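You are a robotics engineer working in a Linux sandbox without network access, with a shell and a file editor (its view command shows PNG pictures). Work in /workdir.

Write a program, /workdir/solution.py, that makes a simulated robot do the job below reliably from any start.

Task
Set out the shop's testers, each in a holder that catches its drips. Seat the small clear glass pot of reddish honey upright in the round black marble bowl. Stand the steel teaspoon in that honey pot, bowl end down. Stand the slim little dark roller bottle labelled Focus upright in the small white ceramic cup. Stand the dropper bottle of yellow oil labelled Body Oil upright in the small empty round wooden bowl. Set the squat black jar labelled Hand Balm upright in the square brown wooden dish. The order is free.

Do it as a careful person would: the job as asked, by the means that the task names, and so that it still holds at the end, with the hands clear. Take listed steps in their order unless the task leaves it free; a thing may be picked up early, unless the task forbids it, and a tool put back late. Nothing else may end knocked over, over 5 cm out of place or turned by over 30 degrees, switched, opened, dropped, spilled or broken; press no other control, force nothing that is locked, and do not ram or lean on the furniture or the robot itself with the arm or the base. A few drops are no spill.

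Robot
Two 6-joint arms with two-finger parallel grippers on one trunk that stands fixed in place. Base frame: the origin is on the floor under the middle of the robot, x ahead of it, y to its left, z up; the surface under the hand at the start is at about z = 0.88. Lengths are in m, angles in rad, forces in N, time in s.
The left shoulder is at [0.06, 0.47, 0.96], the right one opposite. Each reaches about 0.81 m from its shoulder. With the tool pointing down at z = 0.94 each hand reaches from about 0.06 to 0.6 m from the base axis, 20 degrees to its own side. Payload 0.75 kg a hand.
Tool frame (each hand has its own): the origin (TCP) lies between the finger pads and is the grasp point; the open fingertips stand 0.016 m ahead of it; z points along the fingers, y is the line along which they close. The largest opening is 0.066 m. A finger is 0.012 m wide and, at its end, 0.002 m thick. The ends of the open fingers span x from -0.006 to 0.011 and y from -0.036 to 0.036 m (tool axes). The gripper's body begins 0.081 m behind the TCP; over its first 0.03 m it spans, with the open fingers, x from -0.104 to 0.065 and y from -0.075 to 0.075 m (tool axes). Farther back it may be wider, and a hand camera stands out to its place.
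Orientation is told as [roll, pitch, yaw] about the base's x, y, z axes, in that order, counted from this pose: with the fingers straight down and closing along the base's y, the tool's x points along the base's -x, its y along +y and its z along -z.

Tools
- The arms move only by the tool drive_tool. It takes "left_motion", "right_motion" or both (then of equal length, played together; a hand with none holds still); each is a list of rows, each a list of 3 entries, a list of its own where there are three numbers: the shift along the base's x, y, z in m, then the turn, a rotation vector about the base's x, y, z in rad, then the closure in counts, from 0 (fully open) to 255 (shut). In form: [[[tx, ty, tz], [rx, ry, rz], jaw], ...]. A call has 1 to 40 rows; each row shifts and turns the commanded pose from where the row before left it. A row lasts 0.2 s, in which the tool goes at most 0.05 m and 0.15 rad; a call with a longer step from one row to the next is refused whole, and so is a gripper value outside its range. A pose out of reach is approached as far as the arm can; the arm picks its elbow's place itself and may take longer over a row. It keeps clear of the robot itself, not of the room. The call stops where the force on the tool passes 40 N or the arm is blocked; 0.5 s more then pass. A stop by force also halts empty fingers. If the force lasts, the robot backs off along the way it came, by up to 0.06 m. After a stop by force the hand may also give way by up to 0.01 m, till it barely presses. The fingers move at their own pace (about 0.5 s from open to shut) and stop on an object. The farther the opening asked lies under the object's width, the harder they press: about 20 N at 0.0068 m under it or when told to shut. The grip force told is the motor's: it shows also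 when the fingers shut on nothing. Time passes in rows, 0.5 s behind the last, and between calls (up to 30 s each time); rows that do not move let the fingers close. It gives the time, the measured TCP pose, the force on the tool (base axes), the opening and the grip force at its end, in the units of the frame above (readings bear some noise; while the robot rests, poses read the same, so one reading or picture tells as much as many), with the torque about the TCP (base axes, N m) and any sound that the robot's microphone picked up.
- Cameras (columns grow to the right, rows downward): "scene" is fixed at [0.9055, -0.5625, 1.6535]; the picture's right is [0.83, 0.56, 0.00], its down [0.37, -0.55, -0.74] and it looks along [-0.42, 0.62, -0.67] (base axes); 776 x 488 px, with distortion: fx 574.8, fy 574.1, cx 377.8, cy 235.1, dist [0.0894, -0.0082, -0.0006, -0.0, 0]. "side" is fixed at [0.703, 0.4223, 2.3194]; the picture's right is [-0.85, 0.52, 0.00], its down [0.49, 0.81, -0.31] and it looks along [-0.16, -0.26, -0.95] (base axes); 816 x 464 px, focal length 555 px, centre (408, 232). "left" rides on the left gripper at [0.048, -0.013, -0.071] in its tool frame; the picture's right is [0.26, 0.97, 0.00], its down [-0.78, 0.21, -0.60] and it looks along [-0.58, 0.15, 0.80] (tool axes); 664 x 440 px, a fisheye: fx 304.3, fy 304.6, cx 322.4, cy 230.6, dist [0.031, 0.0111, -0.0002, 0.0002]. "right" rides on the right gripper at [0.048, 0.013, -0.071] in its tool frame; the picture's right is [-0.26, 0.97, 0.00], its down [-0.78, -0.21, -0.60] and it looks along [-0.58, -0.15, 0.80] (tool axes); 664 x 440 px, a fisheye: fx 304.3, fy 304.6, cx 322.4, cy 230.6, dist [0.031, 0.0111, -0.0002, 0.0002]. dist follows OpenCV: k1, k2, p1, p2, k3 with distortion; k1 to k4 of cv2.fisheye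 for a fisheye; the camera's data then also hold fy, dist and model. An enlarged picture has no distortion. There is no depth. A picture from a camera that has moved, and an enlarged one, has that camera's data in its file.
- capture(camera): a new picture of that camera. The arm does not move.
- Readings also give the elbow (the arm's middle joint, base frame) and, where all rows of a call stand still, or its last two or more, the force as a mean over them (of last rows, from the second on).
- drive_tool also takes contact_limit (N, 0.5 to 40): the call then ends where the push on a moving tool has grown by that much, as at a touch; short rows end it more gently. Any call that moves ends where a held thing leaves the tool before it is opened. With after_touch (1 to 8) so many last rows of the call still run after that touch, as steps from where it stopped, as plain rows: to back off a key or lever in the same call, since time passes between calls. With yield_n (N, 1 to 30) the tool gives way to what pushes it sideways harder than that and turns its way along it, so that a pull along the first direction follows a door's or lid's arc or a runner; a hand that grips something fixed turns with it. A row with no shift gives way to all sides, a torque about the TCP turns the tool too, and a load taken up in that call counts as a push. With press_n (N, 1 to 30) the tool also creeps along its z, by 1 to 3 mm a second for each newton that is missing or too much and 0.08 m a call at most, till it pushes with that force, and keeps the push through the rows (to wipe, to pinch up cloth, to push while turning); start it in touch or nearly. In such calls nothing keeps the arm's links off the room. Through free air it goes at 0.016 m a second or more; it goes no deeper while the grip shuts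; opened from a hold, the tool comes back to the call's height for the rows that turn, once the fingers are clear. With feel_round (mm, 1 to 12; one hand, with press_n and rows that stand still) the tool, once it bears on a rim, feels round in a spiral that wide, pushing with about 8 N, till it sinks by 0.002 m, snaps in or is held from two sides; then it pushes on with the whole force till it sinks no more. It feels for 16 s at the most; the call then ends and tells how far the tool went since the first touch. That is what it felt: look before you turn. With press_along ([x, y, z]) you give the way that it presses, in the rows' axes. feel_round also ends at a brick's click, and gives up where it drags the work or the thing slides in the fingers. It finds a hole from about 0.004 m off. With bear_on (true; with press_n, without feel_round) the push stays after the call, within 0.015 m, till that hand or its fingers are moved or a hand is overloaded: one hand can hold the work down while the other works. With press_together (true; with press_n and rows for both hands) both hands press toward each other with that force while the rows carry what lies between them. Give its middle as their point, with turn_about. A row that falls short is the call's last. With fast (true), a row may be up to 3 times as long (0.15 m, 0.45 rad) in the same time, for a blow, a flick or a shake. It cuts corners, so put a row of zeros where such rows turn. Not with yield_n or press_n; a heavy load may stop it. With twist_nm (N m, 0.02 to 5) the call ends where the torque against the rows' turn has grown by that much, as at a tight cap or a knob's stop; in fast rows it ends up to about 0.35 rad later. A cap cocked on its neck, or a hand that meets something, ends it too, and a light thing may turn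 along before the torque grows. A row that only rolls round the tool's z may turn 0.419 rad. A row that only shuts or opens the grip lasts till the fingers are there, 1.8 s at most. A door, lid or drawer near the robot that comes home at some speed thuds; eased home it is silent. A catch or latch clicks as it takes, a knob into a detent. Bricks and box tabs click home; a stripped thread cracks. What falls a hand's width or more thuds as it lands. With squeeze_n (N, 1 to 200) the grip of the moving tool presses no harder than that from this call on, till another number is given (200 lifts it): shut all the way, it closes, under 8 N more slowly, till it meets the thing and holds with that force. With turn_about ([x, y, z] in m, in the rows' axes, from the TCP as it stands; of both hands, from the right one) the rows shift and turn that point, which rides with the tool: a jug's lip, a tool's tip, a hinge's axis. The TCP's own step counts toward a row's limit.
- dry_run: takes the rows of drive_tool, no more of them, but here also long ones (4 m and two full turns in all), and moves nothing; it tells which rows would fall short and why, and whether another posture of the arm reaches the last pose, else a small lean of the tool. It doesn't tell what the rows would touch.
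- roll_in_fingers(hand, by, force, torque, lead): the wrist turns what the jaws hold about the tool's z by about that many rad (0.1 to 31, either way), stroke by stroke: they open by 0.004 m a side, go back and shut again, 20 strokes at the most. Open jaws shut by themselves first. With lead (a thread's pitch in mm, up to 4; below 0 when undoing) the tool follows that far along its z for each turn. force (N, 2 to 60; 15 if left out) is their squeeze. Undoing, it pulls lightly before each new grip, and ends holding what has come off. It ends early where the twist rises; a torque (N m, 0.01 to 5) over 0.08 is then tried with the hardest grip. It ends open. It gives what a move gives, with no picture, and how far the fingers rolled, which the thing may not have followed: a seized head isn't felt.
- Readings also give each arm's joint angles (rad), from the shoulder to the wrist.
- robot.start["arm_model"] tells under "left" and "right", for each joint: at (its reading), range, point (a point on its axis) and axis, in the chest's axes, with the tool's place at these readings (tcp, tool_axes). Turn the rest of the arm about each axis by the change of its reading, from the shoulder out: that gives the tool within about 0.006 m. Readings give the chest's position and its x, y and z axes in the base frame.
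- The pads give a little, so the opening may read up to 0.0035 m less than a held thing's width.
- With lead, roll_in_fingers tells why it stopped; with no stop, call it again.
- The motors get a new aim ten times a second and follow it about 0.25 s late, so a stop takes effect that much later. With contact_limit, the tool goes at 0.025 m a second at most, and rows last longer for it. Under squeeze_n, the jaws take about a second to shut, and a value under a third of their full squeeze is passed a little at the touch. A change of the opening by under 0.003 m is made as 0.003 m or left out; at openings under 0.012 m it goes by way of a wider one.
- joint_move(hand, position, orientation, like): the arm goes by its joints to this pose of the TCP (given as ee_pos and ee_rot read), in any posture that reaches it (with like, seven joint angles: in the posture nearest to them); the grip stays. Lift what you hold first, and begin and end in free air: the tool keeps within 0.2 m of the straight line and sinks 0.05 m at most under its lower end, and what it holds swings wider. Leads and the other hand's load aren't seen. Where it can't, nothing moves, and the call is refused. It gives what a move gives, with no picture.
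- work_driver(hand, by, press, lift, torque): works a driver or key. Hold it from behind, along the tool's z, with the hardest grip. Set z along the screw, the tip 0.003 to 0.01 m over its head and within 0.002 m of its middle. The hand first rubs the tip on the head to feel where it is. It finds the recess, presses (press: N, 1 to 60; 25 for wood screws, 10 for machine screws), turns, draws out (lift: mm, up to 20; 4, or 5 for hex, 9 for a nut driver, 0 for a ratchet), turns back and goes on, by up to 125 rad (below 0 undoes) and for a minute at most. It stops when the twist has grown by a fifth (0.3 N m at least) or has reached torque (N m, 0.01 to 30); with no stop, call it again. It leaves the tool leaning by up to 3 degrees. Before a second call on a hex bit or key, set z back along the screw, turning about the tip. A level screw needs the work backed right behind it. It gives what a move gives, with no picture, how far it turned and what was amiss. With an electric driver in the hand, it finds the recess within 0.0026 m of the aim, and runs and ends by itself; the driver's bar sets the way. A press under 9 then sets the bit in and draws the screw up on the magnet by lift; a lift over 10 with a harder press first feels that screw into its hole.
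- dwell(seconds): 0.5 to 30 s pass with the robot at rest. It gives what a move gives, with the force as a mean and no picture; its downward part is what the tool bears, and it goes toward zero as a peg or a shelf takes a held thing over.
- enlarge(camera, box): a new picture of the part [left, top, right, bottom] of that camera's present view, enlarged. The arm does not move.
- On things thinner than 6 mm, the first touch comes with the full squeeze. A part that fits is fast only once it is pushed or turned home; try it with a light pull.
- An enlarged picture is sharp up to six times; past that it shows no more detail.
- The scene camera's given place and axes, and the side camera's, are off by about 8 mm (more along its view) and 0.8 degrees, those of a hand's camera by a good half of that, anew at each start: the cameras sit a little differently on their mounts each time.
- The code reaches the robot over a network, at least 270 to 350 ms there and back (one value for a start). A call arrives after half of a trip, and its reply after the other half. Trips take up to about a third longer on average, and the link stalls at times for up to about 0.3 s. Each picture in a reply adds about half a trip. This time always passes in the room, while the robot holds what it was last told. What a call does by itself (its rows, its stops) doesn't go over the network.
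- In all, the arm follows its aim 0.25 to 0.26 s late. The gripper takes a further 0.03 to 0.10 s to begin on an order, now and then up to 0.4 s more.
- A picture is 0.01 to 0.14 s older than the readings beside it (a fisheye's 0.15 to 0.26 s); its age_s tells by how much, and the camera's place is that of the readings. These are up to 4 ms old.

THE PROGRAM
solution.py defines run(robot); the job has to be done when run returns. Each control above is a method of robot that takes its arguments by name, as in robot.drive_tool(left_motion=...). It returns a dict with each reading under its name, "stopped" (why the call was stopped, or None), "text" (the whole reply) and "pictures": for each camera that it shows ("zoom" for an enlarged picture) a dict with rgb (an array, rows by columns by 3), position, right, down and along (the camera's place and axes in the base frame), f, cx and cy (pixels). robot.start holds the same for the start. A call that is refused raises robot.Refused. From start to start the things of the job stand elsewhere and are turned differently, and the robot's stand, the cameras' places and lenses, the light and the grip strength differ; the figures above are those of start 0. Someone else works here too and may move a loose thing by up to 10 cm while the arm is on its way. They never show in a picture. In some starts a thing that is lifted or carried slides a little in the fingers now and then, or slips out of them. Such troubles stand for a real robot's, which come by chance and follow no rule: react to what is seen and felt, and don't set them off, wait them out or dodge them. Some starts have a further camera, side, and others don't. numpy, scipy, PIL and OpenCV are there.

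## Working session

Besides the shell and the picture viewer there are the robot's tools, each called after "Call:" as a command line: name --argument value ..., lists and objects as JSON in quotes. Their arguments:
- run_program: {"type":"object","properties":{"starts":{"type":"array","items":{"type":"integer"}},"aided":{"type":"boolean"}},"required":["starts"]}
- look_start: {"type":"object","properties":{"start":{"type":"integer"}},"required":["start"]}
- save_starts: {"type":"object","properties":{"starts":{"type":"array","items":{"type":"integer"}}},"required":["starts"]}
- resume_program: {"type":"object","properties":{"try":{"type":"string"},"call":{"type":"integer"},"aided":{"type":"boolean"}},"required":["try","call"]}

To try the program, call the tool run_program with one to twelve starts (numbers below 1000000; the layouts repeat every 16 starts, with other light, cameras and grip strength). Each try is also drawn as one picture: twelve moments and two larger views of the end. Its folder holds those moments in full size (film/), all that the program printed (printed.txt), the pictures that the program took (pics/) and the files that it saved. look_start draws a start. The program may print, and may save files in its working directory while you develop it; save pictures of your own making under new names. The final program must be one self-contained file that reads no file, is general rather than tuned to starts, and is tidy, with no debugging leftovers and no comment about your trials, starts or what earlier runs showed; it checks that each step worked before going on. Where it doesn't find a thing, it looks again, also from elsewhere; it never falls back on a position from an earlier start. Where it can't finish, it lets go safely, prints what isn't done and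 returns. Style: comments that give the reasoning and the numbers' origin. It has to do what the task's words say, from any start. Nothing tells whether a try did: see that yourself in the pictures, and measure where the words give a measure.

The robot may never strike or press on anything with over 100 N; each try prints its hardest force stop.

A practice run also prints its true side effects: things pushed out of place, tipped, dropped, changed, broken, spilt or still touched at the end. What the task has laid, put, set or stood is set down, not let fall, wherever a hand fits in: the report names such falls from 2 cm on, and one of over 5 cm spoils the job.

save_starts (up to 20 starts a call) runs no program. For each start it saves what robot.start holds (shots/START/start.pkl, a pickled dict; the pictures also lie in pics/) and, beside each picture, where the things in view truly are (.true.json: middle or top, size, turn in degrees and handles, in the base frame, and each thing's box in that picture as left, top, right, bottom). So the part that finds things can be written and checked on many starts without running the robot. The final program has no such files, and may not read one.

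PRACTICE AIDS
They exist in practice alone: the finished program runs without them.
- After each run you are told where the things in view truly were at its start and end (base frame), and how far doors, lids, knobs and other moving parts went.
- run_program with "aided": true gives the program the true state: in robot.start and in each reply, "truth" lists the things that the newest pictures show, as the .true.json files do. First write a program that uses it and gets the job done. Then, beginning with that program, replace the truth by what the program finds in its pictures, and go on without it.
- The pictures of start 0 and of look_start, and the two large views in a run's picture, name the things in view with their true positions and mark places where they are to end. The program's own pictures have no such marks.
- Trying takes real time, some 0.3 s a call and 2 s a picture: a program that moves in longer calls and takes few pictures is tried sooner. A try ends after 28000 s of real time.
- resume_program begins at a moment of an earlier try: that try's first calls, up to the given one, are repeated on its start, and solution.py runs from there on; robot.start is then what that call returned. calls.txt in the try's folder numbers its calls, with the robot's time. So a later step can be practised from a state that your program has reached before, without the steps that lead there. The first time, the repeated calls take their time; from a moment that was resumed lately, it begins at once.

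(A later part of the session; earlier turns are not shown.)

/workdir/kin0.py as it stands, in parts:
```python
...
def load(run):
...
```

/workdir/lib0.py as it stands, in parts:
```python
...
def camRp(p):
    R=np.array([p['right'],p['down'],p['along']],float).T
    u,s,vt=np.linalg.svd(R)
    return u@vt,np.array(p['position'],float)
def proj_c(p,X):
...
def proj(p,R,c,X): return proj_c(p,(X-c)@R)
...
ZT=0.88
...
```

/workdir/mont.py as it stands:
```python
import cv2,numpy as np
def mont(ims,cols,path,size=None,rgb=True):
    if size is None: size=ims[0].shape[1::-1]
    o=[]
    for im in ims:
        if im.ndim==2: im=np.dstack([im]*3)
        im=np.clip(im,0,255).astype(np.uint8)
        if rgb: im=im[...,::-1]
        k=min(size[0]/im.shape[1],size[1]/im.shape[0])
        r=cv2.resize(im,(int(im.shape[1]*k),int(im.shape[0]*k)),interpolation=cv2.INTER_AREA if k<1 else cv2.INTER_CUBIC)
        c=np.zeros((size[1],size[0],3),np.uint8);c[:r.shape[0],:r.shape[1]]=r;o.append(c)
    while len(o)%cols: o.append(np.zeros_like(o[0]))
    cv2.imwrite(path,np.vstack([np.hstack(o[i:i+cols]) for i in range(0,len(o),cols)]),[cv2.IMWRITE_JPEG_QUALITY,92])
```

View /workdir/v/a.jpg

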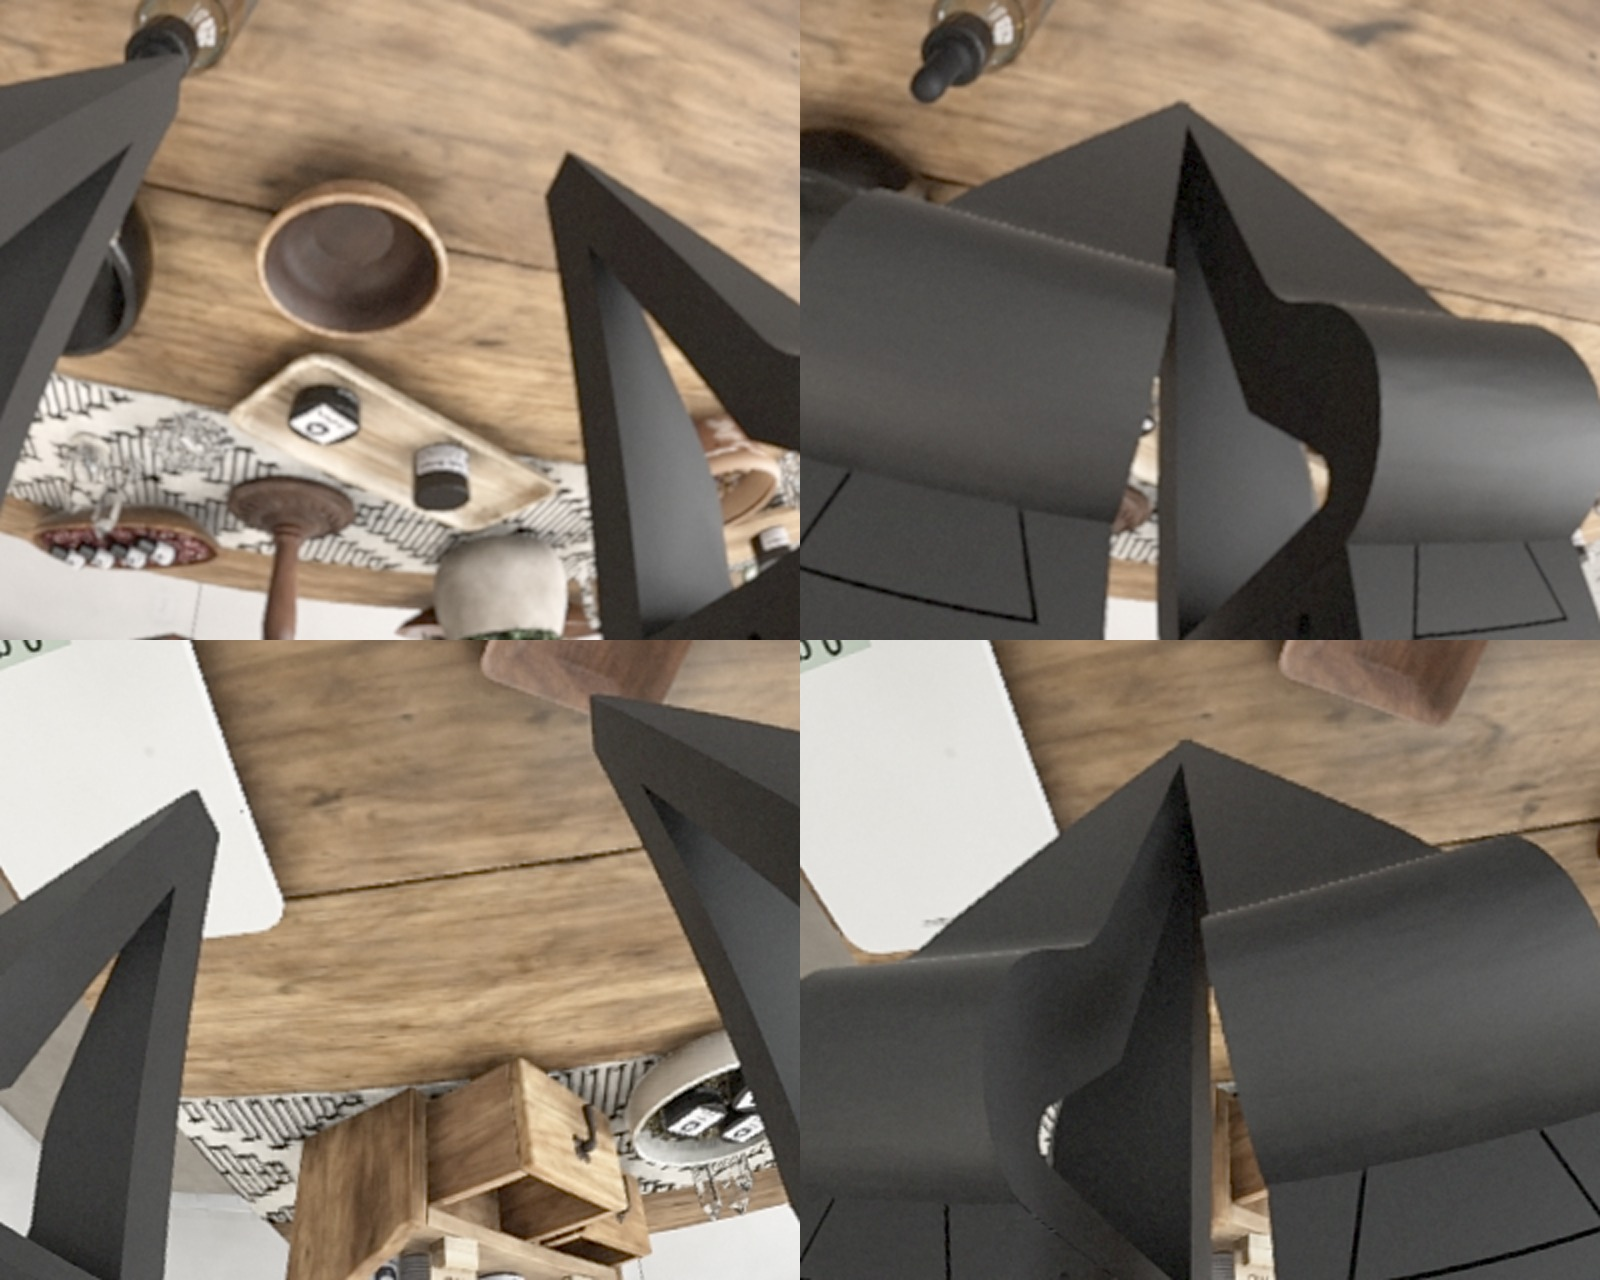

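```bash
cd /workdir; cat > fing.py <<'E'
from lib0 import *
from scipy.ndimage import map_coordinates
from mont import mont
np.set_printoptions(suppress=True,linewidth=200,precision=2)
R0=np.diag([-1.,1,-1])
def rv(w): return Rot.from_rotvec(w).as_matrix()
def mount(p,rd,h):
    R,c=camRp(p);Rt=Rot.from_euler('xyz',rd[h+'_ee_rot']).as_matrix()@R0
    return Rt.T@R,Rt.T@(c-rd[h+'_ee_pos'])
G={}
for s in range(16):
    st=pickle.load(open(f'shots/{s}/start.pkl','rb'))
    for h in('left','right'): G[s,h]=[(st['pictures'][h],0.066,mount(st['pictures'][h],st,h))]
NOM={h:(Rot.from_matrix([G[s,h][0][2][0] for s in range(16)]).mean().as_matrix(),np.mean([G[s,h][0][2][1] for s in range(16)],0)) for h in('left','right')}
print({h:(Rot.from_matrix(v[0]).as_euler('xyz',degrees=True),v[1]*1000) for h,v in NOM.items()})
for s in (0,1):
    st,log=pickle.load(open(f'runs/003_start{s}/log.pkl','rb'))
    for l in log:
        if l['tag'].startswith('jaw'): G[s,l['cam']].append((l['pic'],l['after'][l['cam']+'_opening'],None))
def pts(m,o):
    C,A,B,D=m.reshape(4,3)
    segs=[(A,C,np.linspace(0.05,0.8,10),1),(A,B,np.linspace(.25,.75,3),-1),(B,D,np.linspace(0.05,1,10),-1)]
    if o<0.01: segs=[(A,C,np.linspace(0.05,0.6,10),1)]
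    elif o<0.03: segs=[(A,C,np.linspace(0.05,0.6,10),1)]
    P=[];T=[];S=[]
    for sg in(1,-1):
        for a,b,t,sn in segs:
            P.append((a+t[:,None]*(b-a)+[0,o/2,0])*[1,sg,1]);T.append(np.tile((b-a)*[1,sg,1],(len(t),1)));S+=[sn*sg]*len(t)
    return np.vstack(P),np.vstack(T),np.array(S)
def pr(p,h,x,P): return proj_c(p,(P-NOM[h][1]-x[3:])@(rv(x[:3])@NOM[h][0]))
def un(p,h,x,m,o):
    P,T,S=pts(m,o);u=pr(p,h,x,P);t=pr(p,h,x,P+T*0.01)-u;t/=np.linalg.norm(t,axis=1)[:,None]
    return u,np.c_[t[:,1],-t[:,0]]*S[:,None]
def feat(p):
    f=cv2.GaussianBlur(p['rgb'].astype(np.float32),(0,0),0.7); return f[...,0]
def samp(F,u): return map_coordinates(F,[u[...,1],u[...,0]],order=1,mode='nearest')
m=np.array([[0.017,0.012,-0.02],[0.006,0.0015,0.016],[-0.002,0,0.016],[-0.012,0.003,-0.02]]).ravel()
X={k:np.zeros(6) for k in G}
for it,rng in enumerate([10,8,5,3,3]):
    obs={}
    for k,L in G.items():
        h=k[1];obs[k]=[]
        if it<=2:
            p,o,_=L[0];F=np.log(feat(p)+20);u,n=un(p,h,np.zeros(6),m,o);P=pts(m,o)[0]
            g=np.stack(np.meshgrid(*[np.arange(-8,8.1,1)*1e-3]*3),-1).reshape(-1,3)
            U=proj_c(p,(P[None]-NOM[h][1]-g[:,None])@NOM[h][0])
            sc=np.clip(samp(F,U+3*n)-samp(F,U-3*n),-.3,0.5).sum(1)-((g/0.003)**2).sum(1)*0.05
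            X[k]=np.r_[0,0,0,g[sc.argmax()]]
        for p,o,_ in L:
            F=feat(p);u,n=un(p,h,X[k],m,o);s=np.arange(-rng,rng+.1,.25)
            U=u[:,None]+s[None,:,None]*n[:,None]
            gr=samp(F,U+n[:,None]*.7)-samp(F,U-n[:,None]*.7);j=gr.argmax(1)
            obs[k].append((u+n*s[j][:,None],n,(gr.max(1)>12)*1.))
    keys=list(G)
    def res(y):
        mm=y[:12].copy();mm[2]=mm[11]=-0.02;mm[5]=mm[8]=0.016;o=[(y[:12]-mm)*100]
        for i,k in enumerate(keys):
            x=y[12+6*i:18+6*i];o.append(x/np.r_[[0.005]*3,[0.003]*3]*0.5)
            for (p,op,_),(e,n,w) in zip(G[k],obs[k]):
                o.append(((pr(p,k[1],x,pts(mm,op)[0])-e)*n).sum(1)*w)
        return np.concatenate(o)
    y=np.r_[m,np.concatenate([X[k] for k in keys])]
    r=least_squares(res,y,loss='soft_l1',f_scale=0.5,x_scale=0.003,max_nfev=12);y=r.x;m=y[:12]
    for i,k in enumerate(keys): X[k]=y[12+6*i:18+6*i]
    print(m.reshape(4,3)*1000,np.median(np.abs(r.fun)))
A=np.array([X[k] for k in keys]);print(A.mean(0)*1000,A.std(0)*1000)
for k in keys[:4]: print(k,np.degrees(X[k][:3]),X[k][3:]*1000)
o=[]
for k,i in [((0,'left'),0),((1,'right'),2),((1,'left'),4),((5,'right'),0)]:
    p,op,_=G[k][i];im=cv2.resize((255*(p['rgb']/255.)**.6).astype(np.uint8),None,fx=2,fy=2,interpolation=cv2.INTER_CUBIC)
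    for u in un(p,k[1],X[k],m,op)[0]: cv2.circle(im,tuple(np.round(u*2+.5).astype(int)),2,(0,255,0),-1)
    o.append(im[240:660,240:1060])
mont(o,2,'v/a.jpg')
E
time python3 fing.py
```

```text
{'left': (array([-36.62,   0.01,  75.16]), array([ 47.94, -12.79, -70.81])), 'right': (array([-36.61,  -0.  , 104.85]), array([ 48.06,  12.68, -69.99]))}
[[ 16.4   14.49 -20.  ]
 [  8.43   0.32  16.  ]
 [ -1.44  -0.16  16.  ]
 [-13.9    3.25 -20.  ]] 0.187935583644318
[[ 16.14  15.45 -20.  ]
 [  8.91  -0.13  16.  ]
 [ -1.26  -0.31  16.  ]
 [-13.83   3.1  -20.  ]] 0.25056026086079985
[[ 16.09  15.71 -20.  ]
 [  8.93  -0.18  16.  ]
 [ -1.29  -0.26  16.  ]
 [-13.91   3.16 -20.  ]] 0.2481150441076296
[[ 16.57  15.73 -20.  ]
 [  9.4   -0.07  16.  ]
 [ -0.72  -0.24  16.  ]
 [-13.25   3.1  -20.  ]] 0.15323213682578402
[[ 16.66  15.53 -20.  ]
 [  9.47  -0.07  16.  ]
 [ -0.62  -0.26  16.  ]
 [-13.12   3.04 -20.  ]] 0.1702648225012247
[-1.84  0.47  6.66  0.07  2.13  1.24] [ 7.21  3.87 11.64  3.17  3.14  4.2 ]
(0, 'left') [-2.17  0.03 -1.41] [ 2.97 -1.13  2.23]
(0, 'right') [-0.21  0.09 -0.13] [ 0.22  1.4  -0.09]
(1, 'left') [-0.03  0.29 -0.53] [ 1.35  1.96 -2.35]
(1, 'right') [-0.16 -0.03 -0.  ] [ 0.65 -2.3  -1.57]
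real	0m46.215s
user	0m51.260s
sys	0m0.240s
```

View /workdir/v/a.jpg

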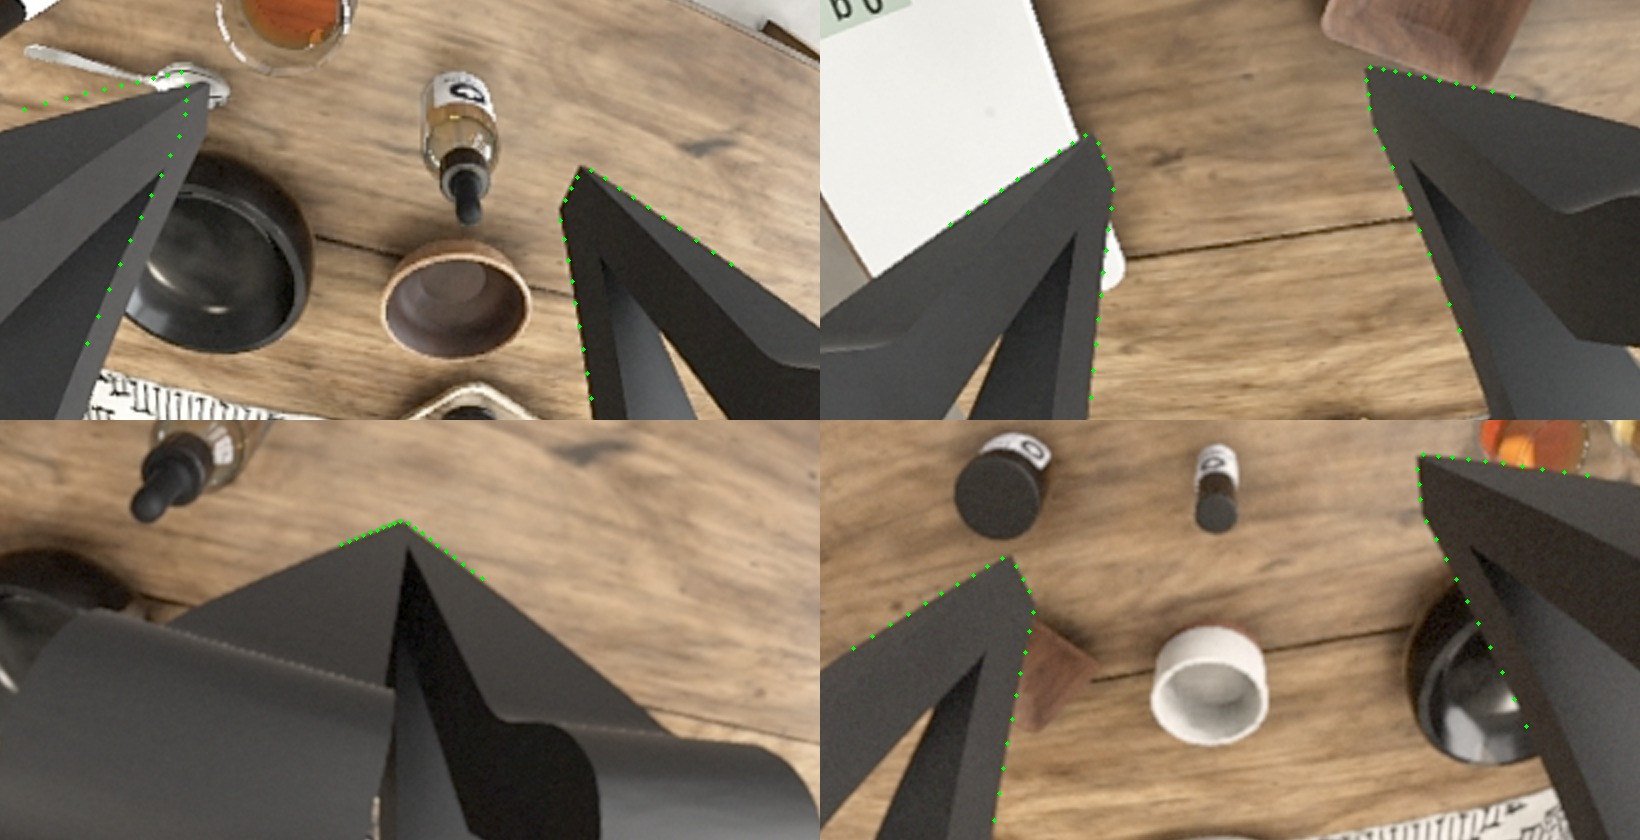

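```bash
cd /workdir; sed -i 's/^m=np.array(\[\[0.017.*/m=np.array([[16.6,15.5,-20],[9.5,0,16],[-0.6,-0.2,16],[-13.1,3,-20]]).ravel()*1e-3/; s/np.arange(-8,8.1,1)/np.arange(-11,11.1,1)/; s/enumerate(\[10,8,5,3,3\])/enumerate([5,4,3,3])/; s/if it<=2:/if it<=0:/' fing.py; sed -i 's/for k in keys\[:4\]/for k in keys[:12]/' fing.py; time python3 fing.py
```

```text
{'left': (array([-36.62,   0.01,  75.16]), array([ 47.94, -12.79, -70.81])), 'right': (array([-36.61,  -0.  , 104.85]), array([ 48.06,  12.68, -69.99]))}
[[ 16.72  15.65 -20.  ]
 [  9.6   -0.28  16.  ]
 [ -0.54  -0.4   16.  ]
 [-13.37   3.14 -20.  ]] 0.28970357620213244
[[ 16.57  15.35 -20.  ]
 [  9.23   0.08  16.  ]
 [ -0.97  -0.06  16.  ]
 [-13.29   3.17 -20.  ]] 0.17564505427234137
[[ 16.6   15.74 -20.  ]
 [  9.44   0.04  16.  ]
 [ -0.66  -0.16  16.  ]
 [-13.32   3.21 -20.  ]] 0.16704229941551207
[[ 16.49  16.06 -20.  ]
 [  9.44   0.03  16.  ]
 [ -0.7   -0.13  16.  ]
 [-13.5    3.3  -20.  ]] 0.17442241512419593
[-2.21  0.17  8.04  0.15  2.3   1.22] [ 8.92  4.91 10.38  3.26  3.12  4.43]
(0, 'left') [-2.78 -0.91 -0.28] [ 4.81 -0.61  3.6 ]
(0, 'right') [-0.04  0.09 -0.01] [ 0.29  1.84 -0.26]
(1, 'left') [-0.14  0.29 -0.6 ] [ 1.46  1.66 -2.63]
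(1, 'right') [-0.03  0.02  0.06] [ 0.7  -1.99 -1.93]
(2, 'left') [ 0.29 -0.38  1.83] [3.8  7.69 8.7 ]
(2, 'right') [ 0.04 -0.03  0.08] [-0.    1.16 -3.58]
(3, 'left') [-0.4   0.39  0.85] [-3.13  8.34  8.62]
(3, 'right') [-0.22  0.15  0.07] [-2.09 -0.75  3.96]
(4, 'left') [-0.41 -0.02  1.08] [-0.26  4.86  8.36]
(4, 'right') [-0.13  0.17  0.4 ] [0.99 1.87 1.42]
(5, 'left') [-0.09 -0.05  1.05] [-1.78  7.7   0.82]
(5, 'right') [0.17 0.08 0.1 ] [-3.97  0.58  0.5 ]
real	0m36.253s
user	0m39.995s
sys	0m0.164s
```

```bash
cd /workdir; sed -i "s/for k,i in \[((0,'left'),0).*/for k,i in [((0,'left'),0),((1,'left'),0),((2,'left'),0),((3,'left'),0),((0,'left'),1),((4,'left'),0)]:/" fing.py; python3 fing.py >/dev/null
```

```text
(no output)
```

View /workdir/v/a.jpg

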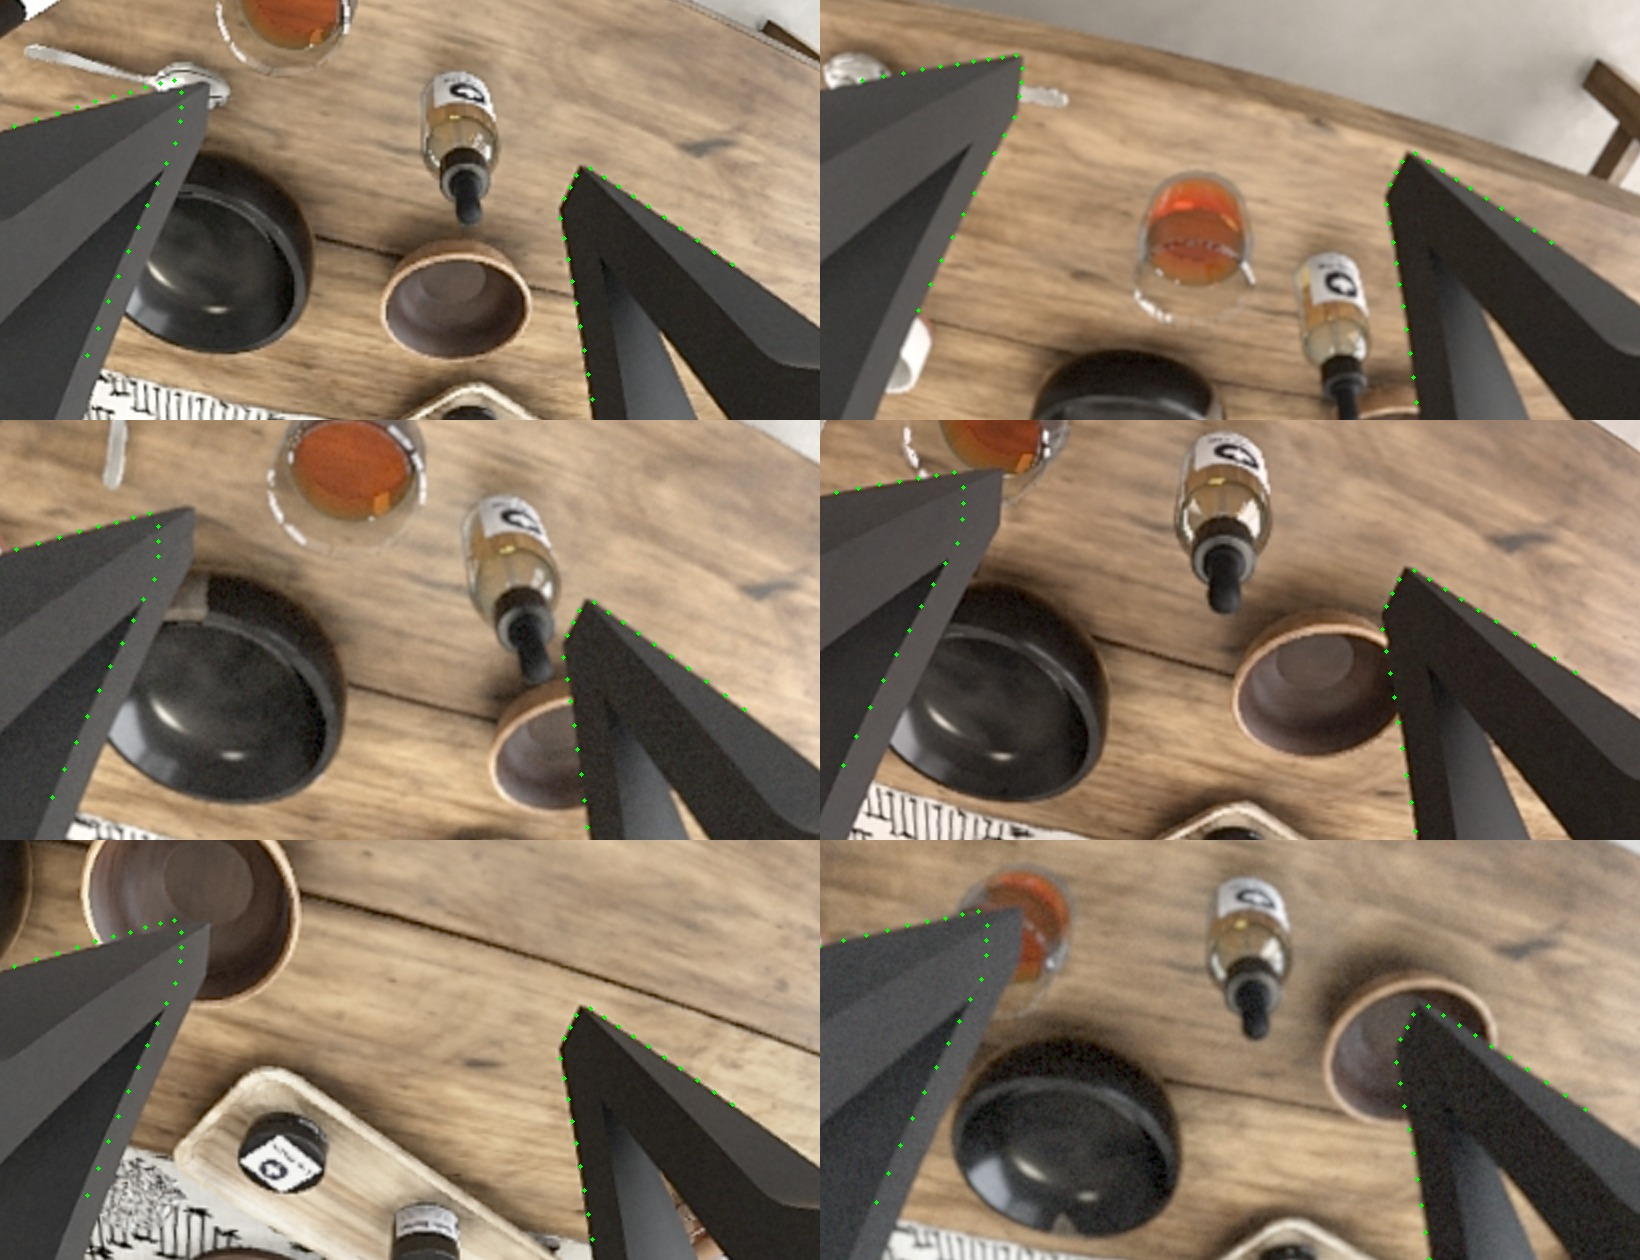

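```bash
cd /workdir; sed -i "s/F=np.log(feat(p)+20)/f=cv2.GaussianBlur(p['rgb'].astype(np.float32),(0,0),1);F=np.clip(np.maximum((f[...,0]-f[...,2]-8)\/20,(f[...,1]-90)\/40),0,1)/; s/,-.3,0.5)/,-1,1)/; s/(gr.max(1)>12)/(gr.max(1)>20)/" fing.py; python3 fing.py | tail -22
```

```text
 [-13.56   2.88 -20.  ]] 0.10434914990453305
[[ 15.86  15.63 -20.  ]
 [  8.67  -0.01  16.  ]
 [ -1.56  -0.21  16.  ]
 [-13.54   2.87 -20.  ]] 0.0776818513585709
[[ 15.87  15.55 -20.  ]
 [  8.66   0.01  16.  ]
 [ -1.56  -0.2   16.  ]
 [-13.55   2.87 -20.  ]] 0.07104388789900312
[-1.33  0.34 -0.58  0.09  0.75 -1.3 ] [3.09 3.86 5.03 3.43 2.2  3.24]
(0, 'left') [-0.35  0.25  0.33] [ 5.62  0.92 -4.81]
(0, 'right') [-0.31  0.08 -0.16] [-0.53  1.23 -0.09]
(1, 'left') [-0.01  0.24 -0.52] [ 0.64  2.   -2.34]
(1, 'right') [-0.19 -0.01 -0.01] [-0.13 -2.35 -1.68]
(2, 'left') [ 0.07 -0.26 -0.3 ] [5.12 1.99 1.32]
(2, 'right') [-0.1  -0.07  0.  ] [-0.76  0.8  -3.43]
(3, 'left') [-0.16  0.1  -0.47] [-1.26  4.14  1.05]
(3, 'right') [-0.33  0.16  0.02] [-2.92 -1.    4.1 ]
(4, 'left') [ 0.09 -0.07 -0.14] [1.05 1.21 1.33]
(4, 'right') [-0.22  0.12  0.34] [0.25 1.6  1.49]
(5, 'left') [-0.11 -0.03 -0.2 ] [-0.19  3.36 -7.52]
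(5, 'right') [0.02 0.02 0.04] [-4.68  0.24  0.64]
```

```bash
cd /workdir; cat > prof.py <<'E'
from lib0 import *
from mont import mont
def rv(w): return Rot.from_rotvec(w).as_matrix()
log=dict(pickle.load(open('runs/002_start0/log.pkl','rb')))
st,l3=pickle.load(open('runs/003_start0/log.pkl','rb'))
tiles=[l['pic'] for l in l3 if l['cam']=='scene' and l['tag']=='tile']
def view(p,xy,w,h0,h1,res):
    R,c=camRp(p);R=rv(np.radians([0.18,0.07,-1.74]))@R;c=c+np.array([-2.25,-9.09,-1.85])*1e-3
    d=np.r_[xy,0]-c*[1,1,0];d/=np.linalg.norm(d);s=np.array([d[1],-d[0],0])
    U,V=np.meshgrid(np.arange(-w,w,res),np.arange(h1,h0,-res))
    X=np.r_[xy,ZT]+U[...,None]*s+V[...,None]*[0,0,1.]
    u=proj(p,R,c,X).astype(np.float32);im=cv2.remap((255*(p['rgb']/255.)**.7).astype(np.uint8),u[...,0],u[...,1],cv2.INTER_CUBIC)
    o=im.copy()
    for x in np.arange(-0.1,0.1,0.01): cv2.line(o,(int((x+w)/res),0),(int((x+w)/res),2000),(0,255,255) if abs(x)<1e-6 else (0,255,0),1)
    for z in np.arange(-0.1,0.2,0.01):
        cv2.line(o,(0,int((h1-z)/res)),(2000,int((h1-z)/res)),(0,255,0),1);cv2.putText(im,'%d'%round(z*1000),(0,int((h1-z)/res)),0,0.45,(255,255,255));cv2.putText(o,'%d'%round(z*1000),(0,int((h1-z)/res)),0,0.45,(255,255,255))
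    print(np.degrees(np.arctan2(c[2]-0.91,np.linalg.norm(xy-c[:2]))))
    return cv2.addWeighted(o,.35,im,.65,0)
Z=lambda n: log['zoom_'+n]['pictures']['zoom']
A=np.array
mont([view(Z('honey'),A([.294,.081]),.04,-.03,.1,0.00016),view(Z('dropper'),A([.34,.18]),.04,-.025,.13,0.00019),view(Z('spoon'),A([.33,-.07]),.04,-.025,.1,0.00016),view(Z('jar'),A([.31,-.18]),.04,-.03,.1,0.00016)],4,'v/a.jpg',(500,820))
mont([view(Z('bowl'),A([.483,.052]),.08,-.07,.13,0.00025),view(tiles[1],A([.508,-.086]),.06,-.06,.1,0.0002),view(tiles[2],A([.465,.222]),.06,-.06,.1,0.0002)],3,'v/b.jpg',(640,800))
E
python3 prof.py
```

```text
39.71702727782728
38.296134062166956
44.23537509564954
46.215314951842466
44.60373063790095
49.82830024959096
39.286392906629374
```

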